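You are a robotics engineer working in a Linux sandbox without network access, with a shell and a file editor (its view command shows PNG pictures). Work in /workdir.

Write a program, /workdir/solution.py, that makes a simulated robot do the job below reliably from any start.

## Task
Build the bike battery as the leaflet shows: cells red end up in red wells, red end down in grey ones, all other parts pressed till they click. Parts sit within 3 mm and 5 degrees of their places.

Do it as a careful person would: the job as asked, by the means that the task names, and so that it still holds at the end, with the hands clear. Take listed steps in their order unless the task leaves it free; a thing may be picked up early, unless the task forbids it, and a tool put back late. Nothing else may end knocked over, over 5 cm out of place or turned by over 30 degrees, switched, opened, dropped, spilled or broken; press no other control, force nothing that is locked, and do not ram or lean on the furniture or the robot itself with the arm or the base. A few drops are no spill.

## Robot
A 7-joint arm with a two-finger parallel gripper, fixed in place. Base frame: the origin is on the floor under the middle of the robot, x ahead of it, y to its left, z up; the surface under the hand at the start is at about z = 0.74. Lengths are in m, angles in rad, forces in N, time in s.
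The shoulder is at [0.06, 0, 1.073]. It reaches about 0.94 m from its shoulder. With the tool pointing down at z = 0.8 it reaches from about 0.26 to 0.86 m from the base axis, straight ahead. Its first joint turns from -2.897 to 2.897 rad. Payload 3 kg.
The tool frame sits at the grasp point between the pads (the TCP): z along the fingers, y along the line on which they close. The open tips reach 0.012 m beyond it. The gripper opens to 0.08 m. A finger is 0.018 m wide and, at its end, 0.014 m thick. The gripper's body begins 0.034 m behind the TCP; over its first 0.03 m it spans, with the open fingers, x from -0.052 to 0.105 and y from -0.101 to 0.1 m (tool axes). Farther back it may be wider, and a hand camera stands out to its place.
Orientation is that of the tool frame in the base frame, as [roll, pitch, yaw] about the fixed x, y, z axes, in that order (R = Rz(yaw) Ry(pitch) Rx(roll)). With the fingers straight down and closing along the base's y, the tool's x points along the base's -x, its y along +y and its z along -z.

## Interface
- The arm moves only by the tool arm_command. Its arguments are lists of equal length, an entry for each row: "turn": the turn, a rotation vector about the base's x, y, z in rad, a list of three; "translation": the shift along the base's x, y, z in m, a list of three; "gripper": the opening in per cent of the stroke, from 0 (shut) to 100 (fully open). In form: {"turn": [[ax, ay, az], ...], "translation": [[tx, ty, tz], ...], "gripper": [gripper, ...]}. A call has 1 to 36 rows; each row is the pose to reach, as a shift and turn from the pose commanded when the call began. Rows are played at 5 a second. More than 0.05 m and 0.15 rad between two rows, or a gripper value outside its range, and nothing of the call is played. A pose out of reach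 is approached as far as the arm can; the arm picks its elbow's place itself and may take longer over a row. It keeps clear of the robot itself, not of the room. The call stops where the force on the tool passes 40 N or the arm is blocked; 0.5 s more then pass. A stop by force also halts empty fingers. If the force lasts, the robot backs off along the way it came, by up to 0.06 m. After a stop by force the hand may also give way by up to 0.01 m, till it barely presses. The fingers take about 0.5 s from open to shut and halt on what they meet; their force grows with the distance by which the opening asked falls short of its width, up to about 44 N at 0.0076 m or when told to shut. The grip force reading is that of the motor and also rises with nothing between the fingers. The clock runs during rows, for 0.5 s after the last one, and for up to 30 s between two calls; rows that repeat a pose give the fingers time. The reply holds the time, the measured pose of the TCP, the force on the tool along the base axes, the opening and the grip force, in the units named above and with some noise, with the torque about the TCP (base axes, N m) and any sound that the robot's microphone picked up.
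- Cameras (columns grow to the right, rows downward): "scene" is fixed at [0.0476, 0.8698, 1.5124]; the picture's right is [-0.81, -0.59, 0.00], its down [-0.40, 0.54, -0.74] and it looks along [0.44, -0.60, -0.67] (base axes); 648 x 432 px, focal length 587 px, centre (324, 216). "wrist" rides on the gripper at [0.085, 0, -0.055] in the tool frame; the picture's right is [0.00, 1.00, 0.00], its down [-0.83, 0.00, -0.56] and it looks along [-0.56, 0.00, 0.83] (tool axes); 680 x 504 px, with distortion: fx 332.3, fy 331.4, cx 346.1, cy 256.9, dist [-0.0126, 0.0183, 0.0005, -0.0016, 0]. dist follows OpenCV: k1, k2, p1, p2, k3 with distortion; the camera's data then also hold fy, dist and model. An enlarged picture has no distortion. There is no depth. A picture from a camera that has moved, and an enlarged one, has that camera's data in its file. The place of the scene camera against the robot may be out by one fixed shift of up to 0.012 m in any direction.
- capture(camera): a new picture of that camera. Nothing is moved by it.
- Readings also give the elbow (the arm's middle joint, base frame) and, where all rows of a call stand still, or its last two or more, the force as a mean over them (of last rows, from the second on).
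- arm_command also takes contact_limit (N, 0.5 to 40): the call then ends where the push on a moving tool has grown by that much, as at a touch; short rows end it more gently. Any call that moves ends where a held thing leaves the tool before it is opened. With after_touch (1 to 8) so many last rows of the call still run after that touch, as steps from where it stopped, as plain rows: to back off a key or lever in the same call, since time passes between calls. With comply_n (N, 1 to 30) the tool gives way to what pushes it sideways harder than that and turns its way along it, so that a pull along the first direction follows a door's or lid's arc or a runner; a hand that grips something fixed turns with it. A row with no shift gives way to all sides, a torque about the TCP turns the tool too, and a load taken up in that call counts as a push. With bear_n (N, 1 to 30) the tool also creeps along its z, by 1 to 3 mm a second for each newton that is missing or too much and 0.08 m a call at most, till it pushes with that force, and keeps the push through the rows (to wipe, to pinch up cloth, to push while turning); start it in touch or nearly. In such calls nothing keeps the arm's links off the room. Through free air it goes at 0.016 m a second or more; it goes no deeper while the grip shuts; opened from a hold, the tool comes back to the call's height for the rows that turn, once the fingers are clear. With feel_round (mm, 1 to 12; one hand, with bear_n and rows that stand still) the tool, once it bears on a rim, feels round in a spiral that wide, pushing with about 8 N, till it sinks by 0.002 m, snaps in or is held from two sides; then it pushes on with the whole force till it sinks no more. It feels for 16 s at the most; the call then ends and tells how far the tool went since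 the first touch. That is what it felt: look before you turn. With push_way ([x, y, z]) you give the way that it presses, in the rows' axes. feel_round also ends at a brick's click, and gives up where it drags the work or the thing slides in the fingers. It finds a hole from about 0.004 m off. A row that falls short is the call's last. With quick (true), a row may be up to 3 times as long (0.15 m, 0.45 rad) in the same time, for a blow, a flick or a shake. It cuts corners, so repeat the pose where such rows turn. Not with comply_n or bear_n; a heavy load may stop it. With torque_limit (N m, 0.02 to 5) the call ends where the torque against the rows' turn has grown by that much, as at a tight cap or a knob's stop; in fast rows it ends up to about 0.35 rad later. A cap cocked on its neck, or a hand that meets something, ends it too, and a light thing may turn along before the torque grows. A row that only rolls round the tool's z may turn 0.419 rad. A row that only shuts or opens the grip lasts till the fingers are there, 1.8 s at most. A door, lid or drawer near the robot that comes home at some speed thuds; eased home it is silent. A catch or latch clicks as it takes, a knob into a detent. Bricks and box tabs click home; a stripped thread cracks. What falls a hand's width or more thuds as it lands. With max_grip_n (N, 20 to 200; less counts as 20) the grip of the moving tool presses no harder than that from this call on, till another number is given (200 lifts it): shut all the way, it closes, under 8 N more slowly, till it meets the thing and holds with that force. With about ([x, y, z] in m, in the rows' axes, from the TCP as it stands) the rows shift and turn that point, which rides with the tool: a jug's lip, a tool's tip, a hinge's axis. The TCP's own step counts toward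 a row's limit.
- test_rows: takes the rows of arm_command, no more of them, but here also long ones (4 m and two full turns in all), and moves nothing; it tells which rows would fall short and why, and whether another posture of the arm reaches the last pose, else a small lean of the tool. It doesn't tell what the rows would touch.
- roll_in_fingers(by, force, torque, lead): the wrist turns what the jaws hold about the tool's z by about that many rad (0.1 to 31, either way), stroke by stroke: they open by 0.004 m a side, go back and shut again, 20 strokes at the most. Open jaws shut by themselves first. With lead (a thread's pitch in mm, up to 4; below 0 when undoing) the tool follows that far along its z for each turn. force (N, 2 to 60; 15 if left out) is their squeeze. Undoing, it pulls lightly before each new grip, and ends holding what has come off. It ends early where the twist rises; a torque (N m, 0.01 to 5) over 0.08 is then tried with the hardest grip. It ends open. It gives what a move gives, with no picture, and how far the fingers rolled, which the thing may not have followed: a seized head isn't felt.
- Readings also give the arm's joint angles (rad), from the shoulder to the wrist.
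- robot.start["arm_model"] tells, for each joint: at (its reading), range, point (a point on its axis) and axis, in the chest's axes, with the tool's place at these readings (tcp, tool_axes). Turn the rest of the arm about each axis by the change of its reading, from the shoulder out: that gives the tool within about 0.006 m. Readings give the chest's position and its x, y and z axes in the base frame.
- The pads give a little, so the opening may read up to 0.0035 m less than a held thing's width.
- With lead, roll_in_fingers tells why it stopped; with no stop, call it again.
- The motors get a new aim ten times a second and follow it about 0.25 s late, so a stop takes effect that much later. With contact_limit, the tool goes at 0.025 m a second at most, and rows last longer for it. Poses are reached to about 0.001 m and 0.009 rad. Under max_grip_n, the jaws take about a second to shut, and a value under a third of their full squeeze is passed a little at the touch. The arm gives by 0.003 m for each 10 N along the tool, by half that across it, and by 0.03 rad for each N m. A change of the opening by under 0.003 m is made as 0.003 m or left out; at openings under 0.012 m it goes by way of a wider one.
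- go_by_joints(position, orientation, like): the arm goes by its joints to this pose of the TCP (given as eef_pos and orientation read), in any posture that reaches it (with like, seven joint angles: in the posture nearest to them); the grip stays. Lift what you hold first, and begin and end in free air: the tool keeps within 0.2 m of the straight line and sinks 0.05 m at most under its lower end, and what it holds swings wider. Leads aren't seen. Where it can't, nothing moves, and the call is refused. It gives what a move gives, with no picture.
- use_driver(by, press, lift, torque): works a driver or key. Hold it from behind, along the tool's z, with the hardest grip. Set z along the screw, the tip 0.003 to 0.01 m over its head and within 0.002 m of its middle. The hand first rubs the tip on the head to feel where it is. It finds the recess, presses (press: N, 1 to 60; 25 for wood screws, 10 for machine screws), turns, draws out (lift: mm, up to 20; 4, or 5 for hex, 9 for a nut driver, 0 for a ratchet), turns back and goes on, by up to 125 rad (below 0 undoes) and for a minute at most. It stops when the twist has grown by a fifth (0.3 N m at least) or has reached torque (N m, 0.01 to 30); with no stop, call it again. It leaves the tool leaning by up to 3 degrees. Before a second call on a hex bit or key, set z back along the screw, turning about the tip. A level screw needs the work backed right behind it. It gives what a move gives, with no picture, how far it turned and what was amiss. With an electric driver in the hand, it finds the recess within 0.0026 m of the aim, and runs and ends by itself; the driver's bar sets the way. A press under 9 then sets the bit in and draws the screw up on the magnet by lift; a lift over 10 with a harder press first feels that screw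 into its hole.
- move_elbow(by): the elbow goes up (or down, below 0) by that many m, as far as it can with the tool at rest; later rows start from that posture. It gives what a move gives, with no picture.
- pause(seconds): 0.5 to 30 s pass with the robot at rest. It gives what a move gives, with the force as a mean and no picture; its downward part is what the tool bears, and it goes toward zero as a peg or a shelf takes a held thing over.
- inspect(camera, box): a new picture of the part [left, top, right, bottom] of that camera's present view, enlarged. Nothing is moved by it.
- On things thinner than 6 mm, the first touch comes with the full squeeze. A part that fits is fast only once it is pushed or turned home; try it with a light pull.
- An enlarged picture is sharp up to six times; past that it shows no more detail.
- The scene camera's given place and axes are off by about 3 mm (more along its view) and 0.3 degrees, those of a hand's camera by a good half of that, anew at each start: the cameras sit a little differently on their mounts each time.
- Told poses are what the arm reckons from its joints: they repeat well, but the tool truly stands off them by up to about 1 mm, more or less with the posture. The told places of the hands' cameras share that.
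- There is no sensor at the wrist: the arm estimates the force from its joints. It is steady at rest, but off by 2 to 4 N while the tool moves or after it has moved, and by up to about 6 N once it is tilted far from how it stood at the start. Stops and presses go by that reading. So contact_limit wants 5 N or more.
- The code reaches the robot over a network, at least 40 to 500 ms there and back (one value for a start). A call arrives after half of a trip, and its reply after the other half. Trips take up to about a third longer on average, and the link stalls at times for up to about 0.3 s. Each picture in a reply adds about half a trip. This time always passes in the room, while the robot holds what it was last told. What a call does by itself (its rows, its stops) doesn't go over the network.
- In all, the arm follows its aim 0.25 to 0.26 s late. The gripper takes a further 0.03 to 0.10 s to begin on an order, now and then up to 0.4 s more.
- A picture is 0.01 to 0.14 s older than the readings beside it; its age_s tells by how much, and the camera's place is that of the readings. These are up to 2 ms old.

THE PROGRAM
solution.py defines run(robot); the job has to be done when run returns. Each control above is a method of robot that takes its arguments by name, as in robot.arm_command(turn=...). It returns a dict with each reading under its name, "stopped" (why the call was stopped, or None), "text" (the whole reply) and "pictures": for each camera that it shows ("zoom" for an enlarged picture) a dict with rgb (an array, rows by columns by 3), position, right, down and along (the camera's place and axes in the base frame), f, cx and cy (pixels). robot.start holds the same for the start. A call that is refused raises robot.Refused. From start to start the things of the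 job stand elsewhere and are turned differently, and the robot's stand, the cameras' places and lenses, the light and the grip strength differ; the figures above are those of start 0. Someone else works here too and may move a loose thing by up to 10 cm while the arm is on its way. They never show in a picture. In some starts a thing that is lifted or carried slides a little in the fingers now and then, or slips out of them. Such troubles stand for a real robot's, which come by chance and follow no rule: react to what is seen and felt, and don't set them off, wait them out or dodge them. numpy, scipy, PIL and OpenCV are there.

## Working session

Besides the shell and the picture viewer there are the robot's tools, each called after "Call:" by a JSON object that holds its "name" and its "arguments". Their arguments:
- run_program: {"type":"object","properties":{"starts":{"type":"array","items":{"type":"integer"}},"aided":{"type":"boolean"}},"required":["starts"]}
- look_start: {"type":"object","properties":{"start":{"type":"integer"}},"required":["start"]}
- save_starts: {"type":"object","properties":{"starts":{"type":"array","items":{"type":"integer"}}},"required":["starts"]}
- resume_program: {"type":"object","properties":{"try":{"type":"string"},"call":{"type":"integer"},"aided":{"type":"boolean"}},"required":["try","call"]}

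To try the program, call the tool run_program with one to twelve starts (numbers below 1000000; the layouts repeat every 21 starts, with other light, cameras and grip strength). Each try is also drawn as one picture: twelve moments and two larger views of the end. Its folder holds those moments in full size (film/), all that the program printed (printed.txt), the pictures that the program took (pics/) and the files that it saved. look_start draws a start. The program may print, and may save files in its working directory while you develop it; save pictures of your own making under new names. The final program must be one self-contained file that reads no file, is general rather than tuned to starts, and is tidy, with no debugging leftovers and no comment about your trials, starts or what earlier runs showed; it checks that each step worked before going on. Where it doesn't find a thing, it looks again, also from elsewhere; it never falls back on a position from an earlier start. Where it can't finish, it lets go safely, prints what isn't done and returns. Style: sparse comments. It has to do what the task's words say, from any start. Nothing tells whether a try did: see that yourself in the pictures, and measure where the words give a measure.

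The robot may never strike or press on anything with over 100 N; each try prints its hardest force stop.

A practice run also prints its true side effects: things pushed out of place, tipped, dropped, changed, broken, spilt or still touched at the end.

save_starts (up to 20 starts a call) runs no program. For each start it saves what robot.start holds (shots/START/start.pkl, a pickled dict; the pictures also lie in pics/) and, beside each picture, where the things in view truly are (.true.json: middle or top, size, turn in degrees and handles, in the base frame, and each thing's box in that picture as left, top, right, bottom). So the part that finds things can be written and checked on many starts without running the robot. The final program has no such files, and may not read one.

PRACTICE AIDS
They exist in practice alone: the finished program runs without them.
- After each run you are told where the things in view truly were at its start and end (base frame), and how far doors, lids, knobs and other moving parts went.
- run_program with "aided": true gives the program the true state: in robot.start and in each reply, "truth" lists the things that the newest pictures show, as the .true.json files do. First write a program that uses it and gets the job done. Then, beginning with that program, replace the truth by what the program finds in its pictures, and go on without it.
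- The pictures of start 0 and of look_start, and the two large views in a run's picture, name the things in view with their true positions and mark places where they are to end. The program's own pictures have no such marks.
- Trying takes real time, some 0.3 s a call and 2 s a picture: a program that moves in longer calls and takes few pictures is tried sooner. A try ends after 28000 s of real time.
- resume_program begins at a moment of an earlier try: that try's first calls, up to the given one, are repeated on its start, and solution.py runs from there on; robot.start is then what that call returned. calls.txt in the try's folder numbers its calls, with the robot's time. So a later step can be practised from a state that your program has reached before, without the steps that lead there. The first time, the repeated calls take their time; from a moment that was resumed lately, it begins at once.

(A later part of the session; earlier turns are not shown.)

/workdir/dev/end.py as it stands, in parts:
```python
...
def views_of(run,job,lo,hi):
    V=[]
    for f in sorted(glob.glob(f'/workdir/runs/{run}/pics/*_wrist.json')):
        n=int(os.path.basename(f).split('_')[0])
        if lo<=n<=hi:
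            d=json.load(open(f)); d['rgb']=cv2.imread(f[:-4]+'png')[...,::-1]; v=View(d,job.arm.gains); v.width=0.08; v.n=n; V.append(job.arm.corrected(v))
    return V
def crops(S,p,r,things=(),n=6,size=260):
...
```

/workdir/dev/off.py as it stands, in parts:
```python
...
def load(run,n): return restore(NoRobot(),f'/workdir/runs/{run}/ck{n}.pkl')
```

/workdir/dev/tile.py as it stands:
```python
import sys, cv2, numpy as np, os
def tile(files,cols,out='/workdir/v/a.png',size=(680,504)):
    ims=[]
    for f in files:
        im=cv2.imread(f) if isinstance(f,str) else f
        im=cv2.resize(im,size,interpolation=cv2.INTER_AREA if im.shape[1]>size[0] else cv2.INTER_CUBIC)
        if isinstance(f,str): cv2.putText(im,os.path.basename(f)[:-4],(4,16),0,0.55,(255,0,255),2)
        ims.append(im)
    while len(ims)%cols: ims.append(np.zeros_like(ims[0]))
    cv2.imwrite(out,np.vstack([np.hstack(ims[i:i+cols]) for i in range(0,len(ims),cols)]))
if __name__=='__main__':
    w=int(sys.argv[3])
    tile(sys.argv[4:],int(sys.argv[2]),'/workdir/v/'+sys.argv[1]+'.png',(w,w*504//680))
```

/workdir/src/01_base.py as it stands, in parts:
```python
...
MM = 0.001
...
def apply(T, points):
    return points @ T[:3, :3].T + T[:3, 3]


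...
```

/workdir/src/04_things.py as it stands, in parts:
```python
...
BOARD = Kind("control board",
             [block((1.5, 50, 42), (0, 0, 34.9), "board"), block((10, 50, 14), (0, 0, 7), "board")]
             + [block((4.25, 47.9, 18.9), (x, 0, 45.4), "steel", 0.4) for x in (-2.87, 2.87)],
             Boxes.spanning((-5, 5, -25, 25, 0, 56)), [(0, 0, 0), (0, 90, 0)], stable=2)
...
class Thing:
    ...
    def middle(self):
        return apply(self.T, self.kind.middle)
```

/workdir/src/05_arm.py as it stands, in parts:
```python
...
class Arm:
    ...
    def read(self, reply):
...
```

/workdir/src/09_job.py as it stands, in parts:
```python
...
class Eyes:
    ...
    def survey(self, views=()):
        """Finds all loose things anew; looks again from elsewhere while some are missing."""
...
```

```bash
cd /workdir && cat src/09_job.py
```

```text
# ---------------------------------------------------------------- the job

SURVEY = [(-200, 400, 50, 400), (-200, 140, 50, 140), (-200, -140, 50, -140), (-200, -400, 50, -400),
          (140, -330, 20, -400), (100, -80, 0, -150), (100, 80, 0, 150), (140, 330, 20, 400)]
DETOURS = [(70, 0, -90), (-60, 70, -40), (30, -90, -70), (-20, 140, -90)]
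CLOSE_UPS = [(-60, 0, (0, 80, -140)), (0, -30, (0, 0, -160)), (0, 0, (0, -100, -140)), (0, 0, (80, 100, -130)),
             (90, 0, (80, 0, -130)), (90, 25, (0, 0, -160)), (170, 0, (0, 100, -140)), (170, -30, (0, -50, -160))]
PARTS = ((CELL, 10), (BRIDGE, 5), (FUSE, 1), (CAP, 1), (BOARD, 1))


class Eyes:
    """Finds things and keeps the room's record of them true."""

    def __init__(self, room):
        self.room, self.arm = room, room.arm
        self.case = None
        self.gripped = np.eye(4)
        self.fresh = False
        self.detours = 0

    def first_look(self):
        room, arm = self.room, self.arm
        scene = View(arm.robot.start["pictures"]["scene"])
        way = scene.on_level([scene.c], room.table)[0] - room.kin.shoulder
        foot = room.kin.shoulder * (1, 1, 0) + Z * room.table
        for aside, height in ((0, 0.42), (0.35, 0.42), (-0.35, 0.42), (0, 0.5), (0.7, 0.45), (-0.7, 0.45)):
            out = heading(np.arctan2(way[1], way[0]) + aside)
            room.travel(*room.viewpoint(foot + 0.33 * out + Z * height, foot + 0.6 * out, out))
            view = arm.capture()
            self.case = find_case(view, room.table)
            if self.case is not None:
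                return view
        raise Trouble("the battery case was not found")

    def close_ups(self):
        room, views = self.room, []
        for yaw, tilt, offset in CLOSE_UPS:
            T = self.case @ shift(0, 0, 0.035) @ turn(Z * yaw * DEG) @ frame(Y, -Z) @ turn(Y * tilt * DEG) @ shift(np.array(offset) * MM)
            q = room.kin.solve(T)
            if q is not None and room.kin.strain(q) < 2 and room.arm_gaps(q, room.obstacles(), room.load())[0] > 0.01:
                room.travel(T, q)
                views.append(self.arm.zoom(apply(self.case, CASE.points), 0.01))
        return views

    def tour(self, offset=(0, 0, 0)):
        views = []
        self.arm.opening = STROKE
        for x, y, to_x, to_y in SURVEY:
            eye, target = apply(self.case, np.array([np.add((x, y, 420), offset), (to_x, to_y, 0)]) * MM)
            self.room.travel(*self.room.viewpoint(eye, target, np.sign(to_x - x) * self.case[:3, 0]))
            views.append(self.arm.capture())
        return views

    def begin(self):
        room, arm = self.room, self.arm
        views = [self.first_look()]
        room.walls = [Boxes.spanning((230, 600, -330, 330, 0, 150), (300, 600, -330, 330, 0, 330),
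                                     (-400, 300, -600, 600, 0, 100)).at(self.case)]
        close = self.close_ups()
        views += self.tour()
        arm.learning = False
        case, correction, share = calibrate([arm.corrected(v) for v in close + views], self.case)
        if share < 0.4:
            raise Trouble("the case could not be measured")
        self.case, arm.correction, room.table = case, correction, case[2, 3]
        room.things = [Thing(CASE, self.case)]
        self.survey(views)

    def survey(self, views=()):
        """Finds all loose things anew; looks again from elsewhere while some are missing."""
        room, views = self.room, list(views) or self.tour()
        for last in (False, True):
            hull = Hull(views, self.case, *BENCH)
            known = [t for t in room.things if t.placed or t.kind is CASE]
            whole = True
            for kind, count in ((LEAFLET, 1), (COVER, 1), (TRAY, 1), (STAND, 1)) + PARTS:
                count -= sum(t.kind is kind for t in known)
                found = locate(hull, kind, count, known) if count else []
                if kind in FURNITURE:
                    found = found or [t for t in room.things if t.kind is kind]
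                known += found
                whole &= len(found) == count
                if kind is COVER:
                    hull.look_past([(t.kind.solids, t.T) for t in known if t.kind in (LEAFLET, COVER) or t.placed])
            if whole or last:
                break
            self.detours += 1
            views += self.tour(DETOURS[self.detours % len(DETOURS)])
        room.things, self.fresh = known, True
        corners = cv2.convexHull(np.argwhere(hull.top)[:, ::-1].astype(np.int32))[:, 0]
        room.set_top(apply(hull.origin, np.c_[corners * hull.STEP, np.zeros(len(corners))]))
        room.walls = [Boxes.spanning((530, 700, -900, 900, -100, 1200), margin=10).at(self.case)]

    def others(self, thing):
        return shapes([t for t in self.room.things if t is not self.room.held], thing.middle(), thing)

    def confirm(self, view, thing, reaches):
        """Fits a resting thing to one view."""
        kind, others = thing.kind, self.others(thing)
        yaw = 0 if kind.round and abs(thing.T[2, 2]) > 0.99 else 0.1
        slack = (0.005, 0.005, 0.0003, 0, 0, yaw) if thing.level else (0.003, 0.003, 0.002, 0.04, 0.04, 0.05)
        T, share = fit([view], kind.solids, thing.T, slack, np.array(reaches) * MM, others)
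        like = likeness([view], kind, T, others)
        note('wide' if reaches[0] > 3 else 'close', thing, T, share, like, view)
        if not share + min(np.nan_to_num(like), 0.6) > (0.5 if self.fresh else 0.9):
            raise Trouble(f"the {kind.name} is not where it was")
        thing.T = T

    def audit(self, view, cell):
        """Makes sure that a cell stands in its well, and the right way up."""
        others = self.others(cell)
        T, share = fit([view], CELL.solids, cell.T, (0.001, 0.001, 0.0005, 0.02, 0.02, 0), np.array([3, 2, 1.2]) * MM, others)
        right, wrong = (np.nan_to_num(likeness([view], CELL, T @ turn(X * a), others)) for a in (0, np.pi))
        note('audit', cell, T, share, right, view, wrong)
        if share < 0.3 or right <= wrong:
            raise Trouble("a cell does not stand in its well as it should")

    def watch(self, view, near):
        """Makes sure that nothing has been put down round a place since the survey."""
        room = self.room
        ring = near * (1, 1, 0) + Z * room.table + np.array([r * heading(a) for r in np.arange(0, 0.17, 0.02) for a in np.arange(0, 6.2, 0.2)])
        known = room.obstacles()
        if room.held:
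            known = Boxes.join([known, room.held.kind.boxes.at(view.hand @ room.in_hand)])
        known.half = known.half + 5 * MM
        bare = view.free() * view.mask([ring[room.inland(ring) > 0.025]]) * (1 - view.mask(known.corners()))
        found = False
        for colour in ("red", "teal", "orange", "yellow", "blue", "green", "dark"):
            size = int((14 if colour == "dark" else 6) * MM * view.f[0] / max(view.depth(near), 0.1))
            found |= cv2.erode(bare * (view.score(colour) > 170), np.ones((size, size), np.uint8), borderValue=0).any()
        if found:
            note('stranger', self.fresh)
        if found and not self.fresh:
            raise Trouble("something has been moved")

    def in_hand(self, view):
        """Fits the held thing, which can slide and pivot between the pads."""
        room = self.room
        kind = room.held.kind
        others = shapes(room.things, view.hand[:3, 3], room.held)

        def tried(start, slack, reaches):
            T, share = fit([view], kind.solids, view.hand @ start, slack, np.array(reaches) * MM, others, view.hand)
            return share, inv(view.hand) @ T

        share, T = tried(self.gripped, (0.0004, 0.0003, 0.0004, 0.004, 0.006, 0.004), (2, 1.2, 0.8))
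        if share < 0.8:
            down = view.hand[2, :3] * (-1, 0, -1)
            starts = [shift(far * down) @ turn(Y * angle * DEG) @ self.gripped for far in (0, 0.004, 0.009) for angle in (0, -12, 12)]
            found = [tried(start, (0.002, 0.0003, 0.002, 0.004, 0.06, 0.004), (5, 3, 2, 1.2, 0.8)) for start in starts]
            better, slid = max(((s - 10 * apart(F, T)[0] - 0.3 * apart(F, T)[1], F) for s, F in found), key=lambda f: f[0])
            if better > max(share + 0.25, 0.55):
                note('slide', round(share, 2), round(better, 2), d6(slid, self.gripped))
                self.gripped = T = slid
        note('hand', room.held, T, share, likeness([view], kind, view.hand @ T, others), view)
        room.in_hand = T

    def case_in(self, view):
        """The case as it shows in one near view, which takes out the arm's error at this posture."""
        room, back = self.room, inv(self.case)
        fixed = [t for t in room.things if t.placed and t.kind in (BRIDGE, FUSE)]
        solids = LANDMARKS + [Solid(apply(back @ t.T, s.points), s.colour) for t in fixed for s in t.kind.solids if s.colour != "metal"]
        others = shapes([t for t in room.things if t not in fixed and t.kind is not CASE], self.case[:3, 3], room.held)
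        others.append((room.held.kind.solids, view.hand @ room.in_hand))
        T, share = fit([view], solids, self.case, (0.0005, 0.0005, 0.0004, 0, 0, 0.002), np.array([2.5, 1.5, 1, 0.8]) * MM, others)
        note('case', room.held, T, share, 0, view)
        return T if share > 0.3 else self.case


class Hands:
    """Takes things and puts them down."""

    def __init__(self, room, eyes, planner):
        self.room, self.arm, self.eyes, self.planner = room, room.arm, eyes, planner
        self.empty = 0.0
        self.target = np.eye(4)

    def reach(self, thing, hold):
        """Brings the open hand before a thing and looks at it closely."""
        room, arm = self.room, self.arm
        arm.opening, self.target = hold.opening, hold.tool
        before = hold.tool @ shift(0, 0, -BACK)
        above = shift(0, 0, max(0, -room.headroom(before))) @ before
        room.travel(above, room.kin.solve(above, hold.q))
        was, view = thing.T, arm.capture()
        self.eyes.confirm(view, thing, (6, 4, 3, 2))
        self.eyes.watch(view, thing.middle())
        hold.T, was = thing.T @ inv(was) @ hold.T, thing.T
        self.move(hold.tool @ shift(0, 0, -BACK))
        self.eyes.confirm(arm.zoom(apply(thing.T, thing.kind.points), 0.01), thing, (3, 2, 1.2, 0.8))
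        hold.T = thing.T @ inv(was) @ hold.T

    def move(self, T, step=0.03):
        self.arm.straight(T, step)
        self.feel()
        if self.arm.stopped:
            raise Trouble(f"the arm was stopped ({self.arm.stopped})")

    def lost(self):
        return self.room.held is not None and self.arm.width < self.empty

    def feel(self):
        if self.lost():
            raise Trouble(f"the {self.room.held.kind.name} slipped out of the fingers")

    def take(self, thing, hold):
        room, arm = self.room, self.arm
        self.reach(thing, hold)
        tool = hold.tool
        self.move(tool @ shift(0, 0, -0.028))
        arm.straight(tool, step=0.005, contact_limit=9)
        note('down', d6(arm.T, tool))
        if apart(arm.T, tool)[0] > (2.5 if arm.stopped else 6) * MM:
            arm.straight(tool @ shift(0, 0, -BACK))
            raise Trouble(f"the fingers did not get to the {thing.kind.name}")
        arm.settle(tool)
        soft = thing.kind is CAP
        arm.set_opening(hold.grip.width - 0.0075 if soft else 0, 3)
        note('grip', arm.width / MM, arm.reply["gripper_force"])
        if not max(arm.opening + MM, 0 if soft else hold.grip.width - 3.7 * MM) < arm.width < hold.grip.width + 2 * MM:
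            arm.set_opening(hold.opening)
            arm.straight(tool @ shift(0, 0, -BACK))
            raise Trouble(f"the {thing.kind.name} was not gripped")
        room.held, room.in_hand = thing, inv(arm.T) @ hold.T
        room.in_hand[1, 3] = inv(hold.grip.T)[1, 3]
        self.empty = max(arm.opening + 0.9 * MM, 0 if soft else arm.width - 2.5 * MM)
        self.eyes.gripped, self.eyes.fresh = room.in_hand, False
        self.move(shift(0, 0, 0.045) @ arm.aim, 0.012)
        self.check()

    def check(self):
        """Looks at the held thing."""
        room, arm = self.room, self.arm
        self.feel()
        self.eyes.in_hand(arm.zoom(apply(arm.T @ room.in_hand, room.held.kind.points), 0.012))

    def slid(self, hold):
        far, turned = apart(inv(self.room.in_hand), hold.grip.T)
        return far > 2.5 * MM or turned > 4 * DEG

    def release(self, opening):
        room, arm = self.room, self.arm
        room.held.T = arm.T @ room.in_hand
        room.held = None
        arm.set_opening(opening, 3)
        arm.straight(arm.aim @ shift(0, 0, -BACK), step=0.015)

    def hover(self, hold, height):
        room, self.target = self.room, hold.tool
        above = shift(0, 0, height) @ hold.T @ inv(room.in_hand)
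        room.travel(above, room.kin.solve(above, hold.q))

    def set_down(self, hold):
        room, arm, thing = self.room, self.arm, self.room.held
        tool = hold.T @ inv(room.in_hand)
        self.move(shift(0, 0, 0.007) @ tool)
        arm.straight(shift(0, 0, -0.005) @ tool, step=0.0015, contact_limit=5)
        self.release(hold.opening)
        thing.T = shift(0, 0, hold.T[2, 3] - thing.T[2, 3]) @ thing.T
        thing.level = True

    def fit_in(self, hold, place, attempt):
        """Puts the held thing in its place. False if it is still in the hand; later attempts aim a little nearer or farther."""
        room, arm, eyes, thing = self.room, self.arm, self.eyes, self.room.held
        tool = eyes.case_in(arm.capture()) @ inv(eyes.case) @ hold.T @ inv(room.in_hand)
        tool = shift((0, 2, -2)[attempt % 3] * MM * unit(np.cross(tool[:3, 1], Z) + 1e-9 * X)) @ tool
        start = shift(0, 0, place.entry + 0.005) @ tool
        self.move(start, 0.015)
        arm.settle(start)
        clicks = arm.clicks
        if not self.lower(tool, place):
            self.feel()
            self.move(shift(0, 0, place.lift) @ tool, 0.01)
            return False
        if thing.kind is not CELL:
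            self.snap(clicks, tool)
            note('seated', d6(arm.T, tool), arm.force)
        self.release(hold.opening)
        thing.T = place.T
        if thing.kind is CELL:
            eyes.audit(arm.zoom(apply(thing.T, CELL.points), 0.005), thing)
        elif arm.clicks == clicks:
            self.press_on(thing)
        place.fill(thing)
        return True

    def lower(self, tool, place):
        """Goes down till the thing rests on something, and tells whether it is inside its seat."""
        arm = self.arm
        inside = tool[2, 3] + place.play
        arm.straight(shift(0, 0, -0.003) @ tool, step=0.003, contact_limit=7)
        note('touch', d6(arm.T, tool), arm.force)
        self.feel()
        if inside < arm.T[2, 3] < tool[2, 3] + place.entry + 0.003:
            arm.play([arm.aim] * 3, bear_n=10, feel_round=4, push_way=[0, 0, -1])
            arm.aim = arm.T
            arm.straight(shift(0, 0, tool[2, 3] - 0.003 - arm.T[2, 3]) @ arm.T, step=0.003, contact_limit=7)
            note('felt', d6(arm.T, tool), arm.force)
        return arm.T[2, 3] < inside

    def press(self, clicks, floor):
        """Pushes straight down, harder and harder, till a click is heard. True if the part sank without one."""
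        arm = self.arm
        touch, idle, sunk = arm.T, arm.force, 0
        for _ in range(18):
            height = arm.T[2, 3]
            if arm.clicks > clicks or height < floor or sunk > 1:
                break
            aside = touch[:2, 3] - arm.T[:2, 3] + (arm.force - idle)[:2] * 0.08 * MM
            if not arm.play([shift(*aside, -0.0022 if arm.force[2] < 33 else -0.006) @ arm.aim] * 3, loaded=True):
                break
            sunk = sunk + 1 if sunk and height - arm.T[2, 3] < 0.6 * MM else height - arm.T[2, 3] >= 0.6 * MM
            note('press', (arm.T[:3, 3] - touch[:3, 3]) / MM, arm.force, arm.clicks - clicks)
        arm.play([arm.T], loaded=True)
        arm.aim = arm.T
        return arm.clicks == clicks and arm.T[2, 3] >= floor and touch[2, 3] - arm.T[2, 3] > 0.8 * MM

    def snap(self, clicks, tool):
        """Presses a part home. A catch takes only a well centred part, so it is eased and shifted till it does."""
        arm = self.arm
        first = arm.T
        way = np.arctan2(*(tool - first)[1::-1, 3])
        for angle in (0, 60, -60, 120, -120, 180):
            if not self.press(clicks, tool[2, 3] - 0.003):
                return
            aside = shift(0.9 * MM * heading(way + angle * DEG) + 0.5 * MM * Z) @ first
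            arm.play([aside] * 2, loaded=True)
            arm.play([shift(aside[:3, 3] - arm.T[:3, 3] - MM * Z) @ aside] * 2, loaded=True)
            note('shifted', d6(arm.T, tool))
        self.press(clicks, tool[2, 3] - 0.003)

    def press_on(self, thing):
        """Presses a part home with the shut fingers."""
        room, arm = self.room, self.arm
        holds = self.planner.holds(twins(thing.kind, thing.T), PRESSES[thing.kind], [thing], sides=((0, 0),))
        hold = min(holds, key=lambda h: h.cost + (h.grip.cost if h.grip else 0))
        if hold.grip is None:
            raise Trouble(f"the {thing.kind.name} cannot be pressed")
        arm.opening = 0
        above = shift(0, 0, 0.025) @ hold.tool
        room.travel(above, room.kin.solve(above, hold.q))
        arm.settle(above)
        clicks = arm.clicks
        arm.straight(shift(0, 0, -0.003) @ hold.tool, step=0.003, contact_limit=7)
        self.snap(clicks, hold.tool)
        arm.straight(above)
        if arm.clicks == clicks:
            raise Trouble(f"the {thing.kind.name} did not click")

    def slide(self, thing, here, there):
        """Draws a lying thing over the table with the fingertips."""
        arm = self.arm
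        way = there.T @ inv(here.T)
        self.reach(thing, here)
        self.move(shift(0, 0, 0.012) @ here.tool)
        arm.straight(shift(0, 0, -0.006) @ here.tool, step=0.002, contact_limit=5)
        start = arm.T
        arm.straight(way @ start, step=0.005, bear_n=5, push_way=[0, 0, -1])
        thing.T = arm.T @ inv(start) @ thing.T
        arm.aim = arm.T
        self.move(shift(0, 0, 0.04) @ arm.T)
        self.eyes.confirm(arm.capture(), thing, (14, 10, 6, 4, 3, 2))

    def let_go(self):
        """Lifts the hand out from between the things, and sets down what it holds on a free spot."""
        room, arm = self.room, self.arm
        if self.lost():
            room.held = None
        arm.aim = arm.T
        if room.held is None and arm.opening < arm.width - MM:
            arm.set_opening(arm.width + 0.008)
        arm.straight(shift(0, 0, np.clip(0.03 - room.headroom(arm.T), 0.01, 0.12)) @ arm.T, step=0.015)
        if room.held:
            self.check()
            hold = self.planner.aside(room.held, Grip(inv(room.in_hand), arm.width))
            if hold.grip is None:
                raise Trouble(f"there is no room to put down the {room.held.kind.name}")
            self.hover(hold, 0.03)
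            self.set_down(hold)


class Job:
    def __init__(self, robot):
        self.arm = Arm(robot)
        self.room = Room(self.arm)
        self.planner = Planner(self.room)
        self.eyes = Eyes(self.room)
        self.hands = Hands(self.room, self.eyes, self.planner)
        self.setbacks = (Trouble, robot.Refused)
        self.places = []

    def candidates(self, place):
        """The parts that could fill a place, the handiest first. Cells are turned over only if there are no others."""
        loose = [t for t in self.room.things if t.kind is place.kind and not t.placed]
        right = [t for t in loose if place.kind is not CELL or facing(t, place) >= 0]
        return sorted(right or loose, key=lambda t: (-facing(t, place), np.linalg.norm(t.middle() - place.T[:3, 3])))

    def park(self, thing):
        """Takes a thing out of the way, ready for its own place."""
        empty = [p for p in self.places if p.kind is thing.kind and p.thing is None]
        return self.shift_thing(thing, max(empty, key=lambda p: facing(thing, p)), park=True)

    def advance(self, place):
        """One move that brings a place nearer to being filled: of its part, or of a thing in the way."""
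        things = self.candidates(place)
        if not things:
            raise Trouble(f"{place.name} was not found")
        strays = self.planner.lying_in(place)
        if len(strays) > 1 or strays and strays[0] not in things:
            if any(self.park(stray) for stray in strays):
                return
        elif any(self.shift_thing(thing, place) for thing in strays or things):
            return
        for thing in strays or things:
            for other in self.planner.blockers(thing, place) or [thing]:
                if other is not thing and self.park(other):
                    return
                if other.kind is COVER:
                    cost, here, there = self.planner.drag(other)
                    if np.isfinite(cost):
                        note('plan', 'drag', cost, here, there)
                        return self.hands.slide(other, here, there)
        raise Trouble(f"no way was found to put {place.name} in its place")

    def shift_thing(self, thing, place, park=False):
        """Takes a thing to its place or to where it can be gripped better. False if there is no way to."""
        hands = self.hands
        cost, here, there = self.planner.move(thing, place, park=park)
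        if not np.isfinite(cost):
            return False
        note('plan', place.name, cost, here, there)
        hands.take(thing, here)
        misses = 0
        for _ in range(8):
            if hands.slid(there) or there.home and misses == 4:
                grip = Grip(inv(self.room.in_hand), there.grip.width, 0, there.grip.fits)
                cost, _, there = self.planner.move(thing, place, grip, park or misses == 4)
                if not np.isfinite(cost):
                    break
                note('plan', 'again', cost, there, there)
            hands.hover(there, place.lift if there.home else 0.03)
            hands.check()
            if hands.slid(there):
                continue
            if not there.home:
                hands.set_down(there)
                return True
            if hands.fit_in(there, place, misses):
                return True
            misses += 1
        raise Trouble(f"the {thing.kind.name} could not be put down")

    def retry(self, action):
        for attempt in range(3):
            try:
                return action()
            except self.setbacks as trouble:
                print(f"Setback: {trouble}.")
                if attempt == 2:
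                    raise

    def recover(self):
        """Frees the hand and looks at everything again. A cell that stands rightly in a well may stay there."""
        self.hands.let_go()
        self.eyes.survey()
        for place in (p for p in self.places if p.kind is CELL and p.thing is None):
            for cell in self.candidates(place):
                if facing(cell, place) > 0 and np.linalg.norm(cell.middle() - place.T[:3, 3]) < 5 * MM:
                    place.fill(cell)

    def fill(self, place):
        setbacks = 0
        for _ in range(20):
            checkpoint(self)
            try:
                if place.thing is None:
                    self.advance(place)
            except self.setbacks as trouble:
                print(f"Setback: {trouble}.")
                setbacks += 1
                if setbacks > 6:
                    break
                self.planner.failed.append(self.hands.target)
                self.retry(self.recover)
            if place.thing:
                return
        raise Trouble(f"{place.name} could not be put in its place")

    def work(self):
        if not self.places:
            self.retry(self.eyes.begin)
            self.places = places(self.eyes.case)
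        for place in self.places:
            self.fill(place)

    def finish(self):
        try:
            self.retry(self.hands.let_go)
        except self.setbacks:
            print("The hand could not be got clear.")
        left = [p.name for p in self.places if p.thing is None] if self.places else ["everything"]
        print("Not done: " + "; ".join(left) + "." if left else "The battery is built.")


def run(robot):
    job = Job(robot)
    try:
        job.work()
    except Exception as error:
        print(f"Stopped: {error}.")
    job.finish()
```

```bash
cd /workdir && sed -n 1,32p src/08_plan.py && cat dev/x_dbg.py dev/x1.py dev/x5.py dev/off.py dev/d3.py dev/resurvey.py dev/end.py dev/lg.sh dev/show.py dev/ed.py
```

```text
# ---------------------------------------------------------------- planning grips

class Grip:
    """The tool's pose in a thing's axes. `fits` tells whether the thing can be put in its place with it."""

    def __init__(self, T, width, cost=0.0, fits=True):
        self.T, self.width, self.cost, self.fits = T, width, cost, fits


def grips_at(point, back, close, lean, width, cost, fits=True, aside=0.0):
    """Both ways round of a grip whose hand leans from `back` about the closing line; the point is in mm."""
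    side = np.cross(close, back) * np.sign(lean)
    z = -(back * np.cos(lean * DEG) + side * abs(np.sin(lean * DEG)))
    return [Grip(frame(s * close, z, (point + aside * side) * MM), width * MM, cost, fits) for s in (1, -1)]


def tip_reach(lean):
    """How far, in mm, the fingertips reach beyond the TCP in a direction that far from their own."""
    s, c = abs(np.sin(lean * DEG)), abs(np.cos(lean * DEG))
    return max(7.5 * s + 12 * c, 9.5 * (s + c))


def rough_grips(point, closings):
    """Grips from all round, good for laying a thing down elsewhere."""
    return [g for close, width in closings for angle in np.arange(0, 360, 22.5) * DEG for away in (1, 6, 9.5, 12)
            for back in [apply(turn(close * angle), np.roll(close, 1))]
            for g in grips_at(point + away * back, back, close, 0, width, 2 + away / 20, False)]


def make_grips():
    leans = np.arange(-90, 91, 15)
    slight = leans[np.abs(leans) <= 45]
import pickle, time, os, re
np.set_printoptions(precision=2, suppress=True, linewidth=220)
KINDS={k.name:k for k in (CASE,CELL,BRIDGE,BOARD,FUSE,CAP,COVER,TRAY,STAND,LEAFLET)}
DBG={'job':None,'calls':0,'verbose':True}
def d6(A,B):
    return np.r_[(A[:3,3]-B[:3,3])/MM, turn_of(A@inv(B))/DEG]
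def record(tag,thing,view):
    job=DBG['job']; r=job.room
    v={k:x for k,x in vars(view).items() if k not in('rgb','scores','hidden')}
    v['png']=cv2.imencode('.png',(view.rgb*255).round().astype(np.uint8))[1]
    with open('fits.pkl','ab') as f:
        pickle.dump(dict(tag=tag,n=DBG['calls'],view=v,index=r.things.index(thing),things=[(t.kind.name,{k:x for k,x in vars(t).items() if k!='kind'}) for t in r.things],
            in_hand=r.in_hand,gripped=job.eyes.gripped,case=job.eyes.case,table=r.table,edges=r.edges),f)
def note(tag,*a):
    job=DBG['job']; n=DBG['calls']
    if tag in('wide','close','hand','case','audit'): record(tag,a[0],a[4])
    if tag in('wide','close'): print(f'  [{n}] {tag} {a[0].kind.name} moved {d6(a[1],a[0].T)} share {a[2]:.2f} like {a[3]:.2f}')
    elif tag=='audit': print(f'  [{n}] audit {d6(a[1],a[0].T)} share {a[2]:.2f} right {a[3]:.2f} wrong {a[5]:.2f}')
    elif tag=='hand':
        print(f'  [{n}] hand moved {d6(a[1],job.eyes.gripped)} share {a[2]:.2f} like {a[3]:.2f}')
    elif tag=='case': print(f'  [{n}] case {d6(a[1],job.eyes.case)} share {a[2]:.2f}')
    elif tag=='plan':
        f=lambda h:f't{np.degrees(np.arccos(-h.tool[2,2].clip(-1,1))):.0f}o{(h.opening-h.grip.width)/2/MM:.0f}'
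        print(f'[{n}] t={job.arm.reply["time"]:.0f} PLAN {a[0]} {a[1]:.1f} w{a[2].grip.width/MM:.0f} {f(a[2])}>{f(a[3])} home={a[3].home} from {apply(inv(job.eyes.case),a[2].T[:3,3])/MM}')
    else: print(f'  [{n}]',tag,*a)
class Proxy:
    def __init__(s,r): s.r=r; s.start=r.start; s.Refused=r.Refused; s.last=None
    def __getattr__(s,name):
        f=getattr(s.r,name)
        def g(**k):
            DBG['calls']+=1
            r=f(**k)
            if 'eef_pos' in r:
                extra=[l for l in r['text'].split('\n') if not re.match(r'(time|eef_pos|orientation|wrist_force|torque|gripper_width|gripper_force|joint angles|elbow|chest|mean force|mean torque|joints allow)',l) and l.strip()]
                opts={a:b for a,b in k.items() if a not in('turn','translation','gripper','position','orientation','like')}
                if extra or r['stopped'] or (opts and 'contact_limit' not in opts) or name!='arm_command':
                    job=DBG['job']; p=np.array(r['eef_pos'])
                    if job.eyes.case is not None: p=apply(inv(job.eyes.case),p)
                    print(f'    [{DBG["calls"]}] {name} {opts} at {p/MM} F {np.array(r["wrist_force"])} w {r["gripper_width"]/MM:.1f} | {" ".join(extra).replace("the force on the tool changed by as much as was asked; the commanded pose now lies on the","touch")[:260]}')
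            return r
        return g
def checkpoint(job):
    a,r=job.arm,job.room
    st=dict(kin=vars(a.kin),arm={k:v for k,v in vars(a).items() if k not in('robot','kin','reply','lens')},lens={k:v for k,v in vars(a.lens).items() if k!='rgb'},
        room={k:v for k,v in vars(r).items() if k in('table','edges','surface','in_hand')},walls=[vars(w) for w in r.walls],
        things=[(t.kind.name,{k:v for k,v in vars(t).items() if k!='kind'}) for t in r.things],held=r.things.index(r.held) if r.held else None,
        eyes={k:v for k,v in vars(job.eyes).items() if k not in('room','arm')},hands={k:v for k,v in vars(job.hands).items() if isinstance(v,(int,float,np.ndarray))},
        filled=[r.things.index(p.thing) if p.thing else None for p in job.places],failed=job.planner.failed,calls=DBG['calls'])
    pickle.dump(st,open(f'ck{DBG["calls"]}.pkl','wb'))
def restore(robot,path):
    st=pickle.load(open(path,'rb')); job=Job.__new__(Job); a=Arm.__new__(Arm); a.kin=Kinematics.__new__(Kinematics); vars(a.kin).update(st['kin']); vars(a).update(st['arm'])
    a.lens=View.__new__(View); vars(a.lens).update(st['lens']); a.robot=Proxy(robot); a.reply={'time':0}
    job.arm=a; r=job.room=Room(a); vars(r).update(st['room']); r.walls=[Boxes(**w) for w in st['walls']]
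    for n,v in st['things']:
        t=Thing(KINDS[n],None); vars(t).update(v); r.things.append(t)
    r.held=None if st['held'] is None else r.things[st['held']]
    job.planner=Planner(r); job.eyes=Eyes(r); vars(job.eyes).update(st['eyes']); job.hands=Hands(r,job.eyes,job.planner); vars(job.hands).update(st['hands'])
    job.places=places(job.eyes.case); job.setbacks=(Trouble,robot.Refused); job.planner.failed=st.get('failed',[])
    for p,k in zip(job.places,st['filled']): p.thing=None if k is None else r.things[k]
    DBG['job']=job; DBG['calls']=st['calls']
    return job
def fresh(robot):
    job=DBG['job']=Job(Proxy(robot))
    job.retry(job.eyes.begin); job.places=places(job.eyes.case)
    print('case',job.eyes.case[:3,3]/MM,d6(job.arm.correction,np.eye(4)),len(job.room.things))
    return job
def run(robot):
    import io,contextlib,traceback
    log=open('log.txt','w',buffering=1)
    with contextlib.redirect_stdout(log):
        try:
            job=begin(robot); job.work(); checkpoint(job)
        except Exception:
            traceback.print_exc(file=log)
        DBG['job'].finish()
    L=open('log.txt').read().split('\n')
    print('\n'.join(l[:100] for l in L if re.search('Setback|Error|Trouble|stranger|DROP|Not done|is built',l) and 'raise' not in l and '(dropped)' not in l)[-1300:])
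begin=fresh
ODDS={CELL:0.15,BRIDGE:0.3,BOARD:0.6,FUSE:0.6,CAP:0.8,COVER:0.3}
_along=Arm.along
def _drop_along(self,path,step=0.04):
    job=DBG['job']; held=job.room.held
    if 'rng' not in DBG: DBG['rng']=np.random.default_rng(int(abs(self.T[0,3])*1e5)+SEED); DBG['dropped']=[]
    rng=DBG['rng']
    if held is None or apart(path[0],path[-1])[0]<0.06 or DBG['dropped'].count(held.kind)>=(2 if held.kind in(CELL,BRIDGE) else 1) or rng.random()>ODDS[held.kind]:
        return _along(self,path,step)
    DBG['dropped'].append(held.kind)
    real=self.play
    def play(poses,**o):
        k=int(rng.uniform(0.15,0.85)*min(len(poses),30))+1; poses=poses[:k+2]
        while apart(self.aim,poses[-1])[1]>2.6: poses=poses[:-1]
        rows=self.rows(poses); g=min(100,100*(self.width+0.012)/STROKE)
        rows['gripper'][-2:]=[g]*len(rows['gripper'][-2:])
        self.read(self.robot.arm_command(**rows)); self.aim=poses[-1]
        self.read(self.robot.arm_command(**self.rows([self.aim]*4)))
        print('DROP',held.kind.name,(apply(inv(job.eyes.case),self.T[:3,3])/MM).round())
        self.stopped='dropped'; self.aim=self.T
        return False
    self.play=play
    try: return _along(self,path,step)
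    finally: del self.play
Arm.along=_drop_along
_survey=Eyes.survey
def _logged(self,views=()):
    before=[(t.kind,t.T) for t in self.room.things]; LOG.clear()
    _survey(self,views)
    if len(before)>1:
        for t in self.room.things:
            if t.kind in GRIPS and not any(k is t.kind and np.linalg.norm(apply(T,k.middle)-t.middle())<0.004 for k,T in before):
                m=max([l[3] for l in LOG if l[0]==t.kind.name and np.linalg.norm(apply(l[4],t.kind.middle)-t.middle())<0.006]+[0])
                print('DROP found',t.kind.name,(apply(inv(self.case),t.middle())/MM).round(),'tilt',round(np.degrees(np.arccos(t.T[2,2].clip(-1,1)))),'level',t.level,f'{m:.2f}')
        if len(self.room.things)!=23: print('DROP count',len(self.room.things))
Eyes.survey=_logged
SEED=0
import glob,sys
for f in sorted(glob.glob('/workdir/src/0*.py'))+['/workdir/dev/x_dbg.py']: exec(compile(open(f).read(),f,'exec'))
sys.path.insert(0,'/workdir/dev'); from tile import tile
class NoRobot: start=None; Refused=Exception
def load(run,n): return restore(NoRobot(),f'/workdir/runs/{run}/ck{n}.pkl')
exec(open('/workdir/dev/common.py').read())
names={CELL:'battery cell',BRIDGE:'cell bridge',BOARD:'control board'}
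for s in map(int,sys.argv[1:]):
    B,C,V=survey(s); S=[v for v in V if v.tag!='cal']; t0=time.time()
    H=Hull(S,B,*BENCH); tr=truth(s)
    m=np.argwhere(H.top)*3; line=f'{s}'
    known=[Thing(CASE,B)]
    for k,n in ((LEAFLET,1),(COVER,1),(TRAY,1),(STAND,1),(CELL,10),(BRIDGE,5),(FUSE,1),(CAP,1),(BOARD,1)):
        LOG.clear(); new=locate(H,k,n,known); 
        known+=new
        if k is COVER: H.look_past([(t.kind.solids,t.T) for t in known[1:]])
        ms=sorted((l[3] for l in LOG),reverse=True)+[0]; line+=f' | {k.name[-4:]} {ms[n-1]:.2f}'+(f'>{ms[n]:.2f}' if ms[n] else '')+(' MISSING' if len(new)<n else '')+(f' L{sum(not t.level for t in new)}' if k not in FURNITURE and not all(t.level for t in new) else '')
        if k in names:
            P=np.array([t['centre'] for t in tr if t['name']==names[k]]); TT=[t for t in tr if t['name']==names[k]]
            e=[np.linalg.norm(P-t.middle(),axis=1) for t in new]; line+=f' e{max(x.min() for x in e)/MM:.1f}'
            if any(abs(np.degrees(np.arccos(t.T[2,2].clip(-1,1)))-TT[x.argmin()]['tilt'])>4 for t,x in zip(new,e)): line+=' TILT'
        if k in (FUSE,CAP,COVER): line+=' '+'xyz'[np.abs(new[0].T[2,:3]).argmax()]
    print(line,f'{time.time()-t0:.0f}s',flush=True)
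    pickle.dump((B,C,[(t.kind.name,t.T,t.level) for t in known],H.top,H.origin),open(f'/workdir/dev/world{s}.pkl','wb'))
    ims=[]
    for k in (FUSE,COVER):
        t=[t for t in known if t.kind is k][0]; v=min(S,key=lambda v:np.linalg.norm(v.project(t.middle()[None])[0]-(340,200)))
        w=int(k.radius*2.6*332/v.depth(t.middle())); ims.append(cv2.resize(cv2.getRectSubPix(draw(v,k.solids,t.T,col=(255,0,255)),(w,w),tuple(v.project(t.middle()[None])[0])),(160,160),interpolation=cv2.INTER_CUBIC))
    cv2.imwrite(f'/workdir/v/s{s:02d}.png',np.hstack(ims))
exec(open('/workdir/dev/end.py').read().split("if __name__")[0])
ims=[]
for a in sys.argv[1:]:
    run,kind,*n=a.split(':'); run=run.replace('.','_start'); n=int(n[0]) if n else lastck(run); job=load(run,n)
    V=views_of(run,job,n-24,n)[-8:]; job.eyes.tour=lambda o=0:[]; LOG.clear(); t0=time.time(); job.eyes.survey(V)
    print(run,n,len(job.room.things),f'{time.time()-t0:.0f}s')
    for l in LOG:
        if kind in l[0]: print('   ',l[0],f'{l[1]:.2f} {l[2]} {l[3]:.2f}',apply(inv(job.eyes.case),apply(l[4],KINDS[l[0]].middle))/MM,l[4][2,:3])
    for t in job.room.things:
        if kind in t.kind.name and t.kind in GRIPS and not t.placed: ims+=crops(V,t.middle(),0.08,[t])
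tile(ims,6,size=(260,260))
exec(open('/workdir/dev/off.py').read())
import os,json
def lastck(run): return max(int(re.findall(r'ck(\d+)',f)[0]) for f in glob.glob(f'/workdir/runs/{run}/ck*.pkl'))
def views_of(run,job,lo,hi):
    V=[]
    for f in sorted(glob.glob(f'/workdir/runs/{run}/pics/*_wrist.json')):
        n=int(os.path.basename(f).split('_')[0])
        if lo<=n<=hi:
            d=json.load(open(f)); d['rgb']=cv2.imread(f[:-4]+'png')[...,::-1]; v=View(d,job.arm.gains); v.width=0.08; v.n=n; V.append(job.arm.corrected(v))
    return V
def crops(S,p,r,things=(),n=6,size=260):
    row=[]
    for v in S:
        u=v.project(p[None])[0]
        if v.inside(u,0) and not covered(v,p[None])[0]:
            im=(v.rgb[...,::-1]*255).astype(np.uint8); w=int(2*r*v.f[0]/v.depth(p)); k=size/w
            im=cv2.warpAffine(im,np.array([[k,0,size/2-k*u[0]],[0,k,size/2-k*u[1]]]),(size,size),flags=cv2.INTER_CUBIC)
            for t in things:
                pts,_,_=outline(v,t.kind.solids,t.T,(),3)
                for q in v.project(apply(t.T,pts)): cv2.circle(im,tuple(np.int32((q-u)*k+size/2)),1,(255,0,255),-1)
            row.append(im)
    return (row+[np.zeros((size,size,3),np.uint8)]*n)[:n]
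if __name__=='__main__':
    ims=[]
    for a in sys.argv[1:]:
        run,kind,*n=a.split(':'); run=run.replace('.','_start'); n=int(n[0]) if n else lastck(run); job=load(run,n)
        V=views_of(run,job,n-22,n)
        for t in job.room.things:
            if kind in t.kind.name and t.kind in GRIPS and not t.placed:
                print(run,n,t.kind.name,apply(inv(job.eyes.case),t.middle())/MM,t.T[2,:3],t.level); ims+=crops(V,t.middle(),0.08,[t])
    tile(ims,6,size=(260,260))
#!/bin/sh
# run from to
awk -v a=$2 -v b=$3 '{ if (match($0,/\[[0-9]+\]/)) n=substr($0,RSTART+1,RLENGTH-2)+0; if (n>=a && n<=b) print }' /workdir/runs/$1/log.txt | grep -v "stops so far: [0-9]*, the hardest at [0-9]* N$" | grep -v "go_by_joints {} at.*| $" | sed 's/stops so far: [0-9]*, the hardest at [0-9]* N//; s/touch row.s line, as far along as the tool got/touch/; s/arm_command //' | cut -c1-${4:-190}
exec(open('/workdir/dev/rec.py').read())
ims=[]
for a in sys.argv[2:]:
    run,ns=a.split(':'); run=run if '_' in run else run.replace('.','_start').zfill(3)
    for o in records(run,None,None,[int(n) for n in ns.split(',')]):
        NOTES.clear(); k=o.thing.kind
        try:
            if o.tag=='hand': T0=o.view.hand@o.eyes.gripped; o.eyes.in_hand(o.view); T=o.view.hand@o.room.in_hand; S=k.solids
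            elif o.tag=='case': T0=o.eyes.case; o.eyes.case_in(o.view); T=NOTES[-1][2]; S=LANDMARKS
            else: T0=o.thing.T; S=k.solids; o.eyes.confirm(o.view,o.thing,(6,4,3,2) if o.tag=='wide' else (3,2,1.2,.8)); T=o.thing.T
        except Trouble: T=NOTES[-1][2]
        ims.append(draw(o.view,[(S,T0,(255,0,255)),(S,T,(0,255,0))],f'{run[:3]}.{run[9:]} {o.n} {o.tag}'))
c=int(sys.argv[1]); w=min(680,1800//c); tile(ims,c,size=(w,w*504//680))
def sub(path, a, b, n=1):
    path='/workdir/src/'+[f for f in __import__('os').listdir('/workdir/src') if f.startswith(path)][0] if len(path)==2 else path
    s=open(path).read(); assert s.count(a)>=1, (path,a); open(path,'w').write(s.replace(a,b) if n==0 else s.replace(a,b,n))
```

```bash
cd /workdir && cat dev/common.py && ls runs | tail -30 && ls shots | head -30
```

```text
import glob, pickle, sys, time
for f in sorted(glob.glob('/workdir/src/0*.py')): exec(compile(open(f).read(), f, 'exec'))
sys.path.insert(0,'/workdir/dev')
from tile import tile
np.set_printoptions(precision=2,suppress=True,linewidth=200)
def mkview(d, width=0.08, gains=np.ones(3)):
    G=d['given']
    v = View(dict(rgb=d['rgb'],f=d['f'][0],fy=d['f'][1],cx=d['c'][0]+.5,cy=d['c'][1]+.5,dist=d['dist'],down=G[:3,1],along=G[:3,2],position=G[:3,3]),gains)
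    v.T,v.told,v.hand=d['T'],d['told'],d['hand']; v.width=width; v.hidden=[(finger_solids(width), v.hand)]
    return v
def bgr(v): return np.ascontiguousarray((v.rgb[:,:,::-1]*255).clip(0,255).astype(np.uint8))
def draw(v,solids,T,others=(),im=None,col=(255,255,0)):
    if im is None: im=bgr(v)
    pts,n,k=outline(v,solids,T,others,3)
    for u in v.project(apply(T,pts)): cv2.circle(im,tuple(np.int32(u*16)),12,col,-1,cv2.LINE_AA,4)
    return im
def survey(s):
    d=glob.glob(f'/workdir/runs/00[89]_start{s}/log.pkl')[0]
    B,C,log=pickle.load(open(d,'rb'))
    V=[]
    for t,x in log:
        v=mkview(x,gains=balance(log[0][1]['rgb'])); v.tag=t; V.append(v)
    import os
    f=f'/workdir/dev/cal{s}.pkl'
    if not os.path.exists(f):
        for v in V: v.T=v.told
        pickle.dump(calibrate(V,B)[:2],open(f,'wb'))
    B,C=pickle.load(open(f,'rb'))
    for v in V: v.T=v.told@C
    return B,C,V
def truth(s):
    import json
    out=[]
    for f in glob.glob(f'/workdir/shots/{s}/pics/*.true.json'):
        for t in json.load(open(f))['things']:
            if not any(o['name']==t['name'] and o['centre']==t['centre'] for o in out): out.append(t)
    return out
def rect(v,T,xr,yr,z,res):
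    xs=np.arange(xr[0],xr[1],res); ys=np.arange(yr[0],yr[1],res)
    G=np.stack(list(np.meshgrid(xs,ys,indexing='ij'))+[np.full((len(xs),len(ys)),z)],-1)*MM
    u=v.project(apply(T,G)).astype(np.float32)
    return cv2.remap(bgr(v),u[...,0],u[...,1],cv2.INTER_CUBIC)
def shapefit(views,make,x0,T,slack,xs,reaches,others=()):
    x0=np.array(x0,float); xs=np.array(xs,float); n=len(x0)
    for reach in reaches:
        S=make(x0); dS=[make(x0+np.eye(n)[i]*0.01) for i in range(n)]
        seen=[]
        for iv,v in enumerate(views):
            m=measure(v,S,T,others,reach)
            if not m: continue
            allp=np.vstack([s.points for s in S if s.colour]); dall=np.stack([(np.vstack([s.points for s in d if s.colour])-allp)/1e-5 for d in dS],-1)
            sc=max(v.depth(T[:3,3]),0.03)/v.f[0]
            _,_,piece=outline(v,S,T,others,max(2.5,0.5*MM/sc))
            own=np.concatenate([np.full(len(s.points),k) for k,s in enumerate(S) if s.colour])
            d=np.linalg.norm(m[0][:,None]-allp[None],axis=2)+(piece[:,None]!=own[None])*1
            i0=d.argmin(1); a=allp[i0]; e=m[0]-a; f=allp[None]-a[:,None]
            L=np.linalg.norm(f,axis=2)+1e-12
            bad=np.linalg.norm(e,axis=1)[:,None]+d-L+(L<1e-9); i1=bad.argmin(1); t=(np.linalg.norm(e,axis=1)/L[np.arange(len(i1)),i1]).clip(0,1)[:,None,None]
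            seen.append((v,m,dall[i0]*(1-t)+dall[i1]*t))
        def misses(x):
            M=nudged(T,x[:6])
            return np.concatenate([((v.project(apply(M,m[0]+dp@x[6:]))*m[1]).sum(1)-m[2])*m[4] for v,m,dp in seen])
        w=np.concatenate([m[3] for _,m,_ in seen])
        x,left=solve(misses,w,np.r_[slack,xs*MM],np.zeros(6+n),max(reach/4,2e-4))
        T=nudged(T,x[:6]); x0=x0+x[6:]/MM
    k=w>0.2
    print('pose',T[:3,3]*1000,Rotation.from_matrix(T[:3,:3]).as_euler('xyz',degrees=True),'x',x0,'found',k.mean().round(2),'mad mm',(np.median(np.abs(left[k]))/MM).round(3))
    return x0,T
KINDS={k.name:k for k in (CASE,CELL,BRIDGE,BOARD,FUSE,CAP,COVER,TRAY,STAND,LEAFLET)}
def world(s):
    B,C,L,mask,origin=pickle.load(open(f'/workdir/dev/world{s}.pkl','rb'))
    things=[]
    for n,T,l in L:
        t=Thing(KINDS[n],T); t.level=l; things.append(t)
    return B,C,things,mask,origin
def crops(S,p,r,things=(),n=8,size=200):
    row=[]
    for v in S:
        u=v.project(p[None])[0]
        if v.inside(u,0):
            im=bgr(v); w=int(2*r*v.f[0]/v.depth(p)); k=size/w
            im=cv2.warpAffine(im,np.array([[k,0,size/2-k*u[0]],[0,k,size/2-k*u[1]]]),(size,size),flags=cv2.INTER_CUBIC)
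            for t in things:
                pts,_,_=outline(v,t.kind.solids,t.T,(),3)
                for q in v.project(apply(t.T,pts)): cv2.circle(im,tuple(np.int32((q-u)*k+size/2)),1,(255,0,255),-1)
            row.append(im)
    return (row+[np.zeros((size,size,3),np.uint8)]*n)[:n]
009_start19
010_start0
011_start0
012_start0
013_start0
013_start2
014_start1
014_start3
014_start4
014_start5
014_start8
014_start9
015_start4
016_start4
017_start10
017_start11
017_start3
017_start5
017_start6
017_start7
018_start12
018_start13
018_start14
018_start15
018_start5
018_start7
019_start16
019_start17
019_start18
019_start19
0
1
10
11
12
13
14
15
16
17
18
19
2
3
4
5
6
7
8
9
```

```bash
cd /workdir && export OMP_NUM_THREADS=1 OPENBLAS_NUM_THREADS=1 && cat > dev/b1.py <<'E'
exec(open('/workdir/dev/end.py').read().split("if __name__")[0])
job=load('019_start16',595); V=views_of('019_start16',job,595-24,595)[-8:]
p=apply(job.eyes.case,np.array([100,-130,15])*MM)
ims=crops(V,p,0.07,[],n=6,size=300)
for run,n in (('019_start17',685),('019_start19',607)):
    job=load(run,n); V=views_of(run,job,n-24,n)[-8:]; job.eyes.tour=lambda o=0:[]; job.eyes.survey(V)
    t=[t for t in job.room.things if t.kind is BOARD][0]
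    ims+=crops(V,t.middle(),0.06,[],n=6,size=300)
tile(ims,6,size=(300,300))
E
python dev/b1.py
```

```text
(no output)
```

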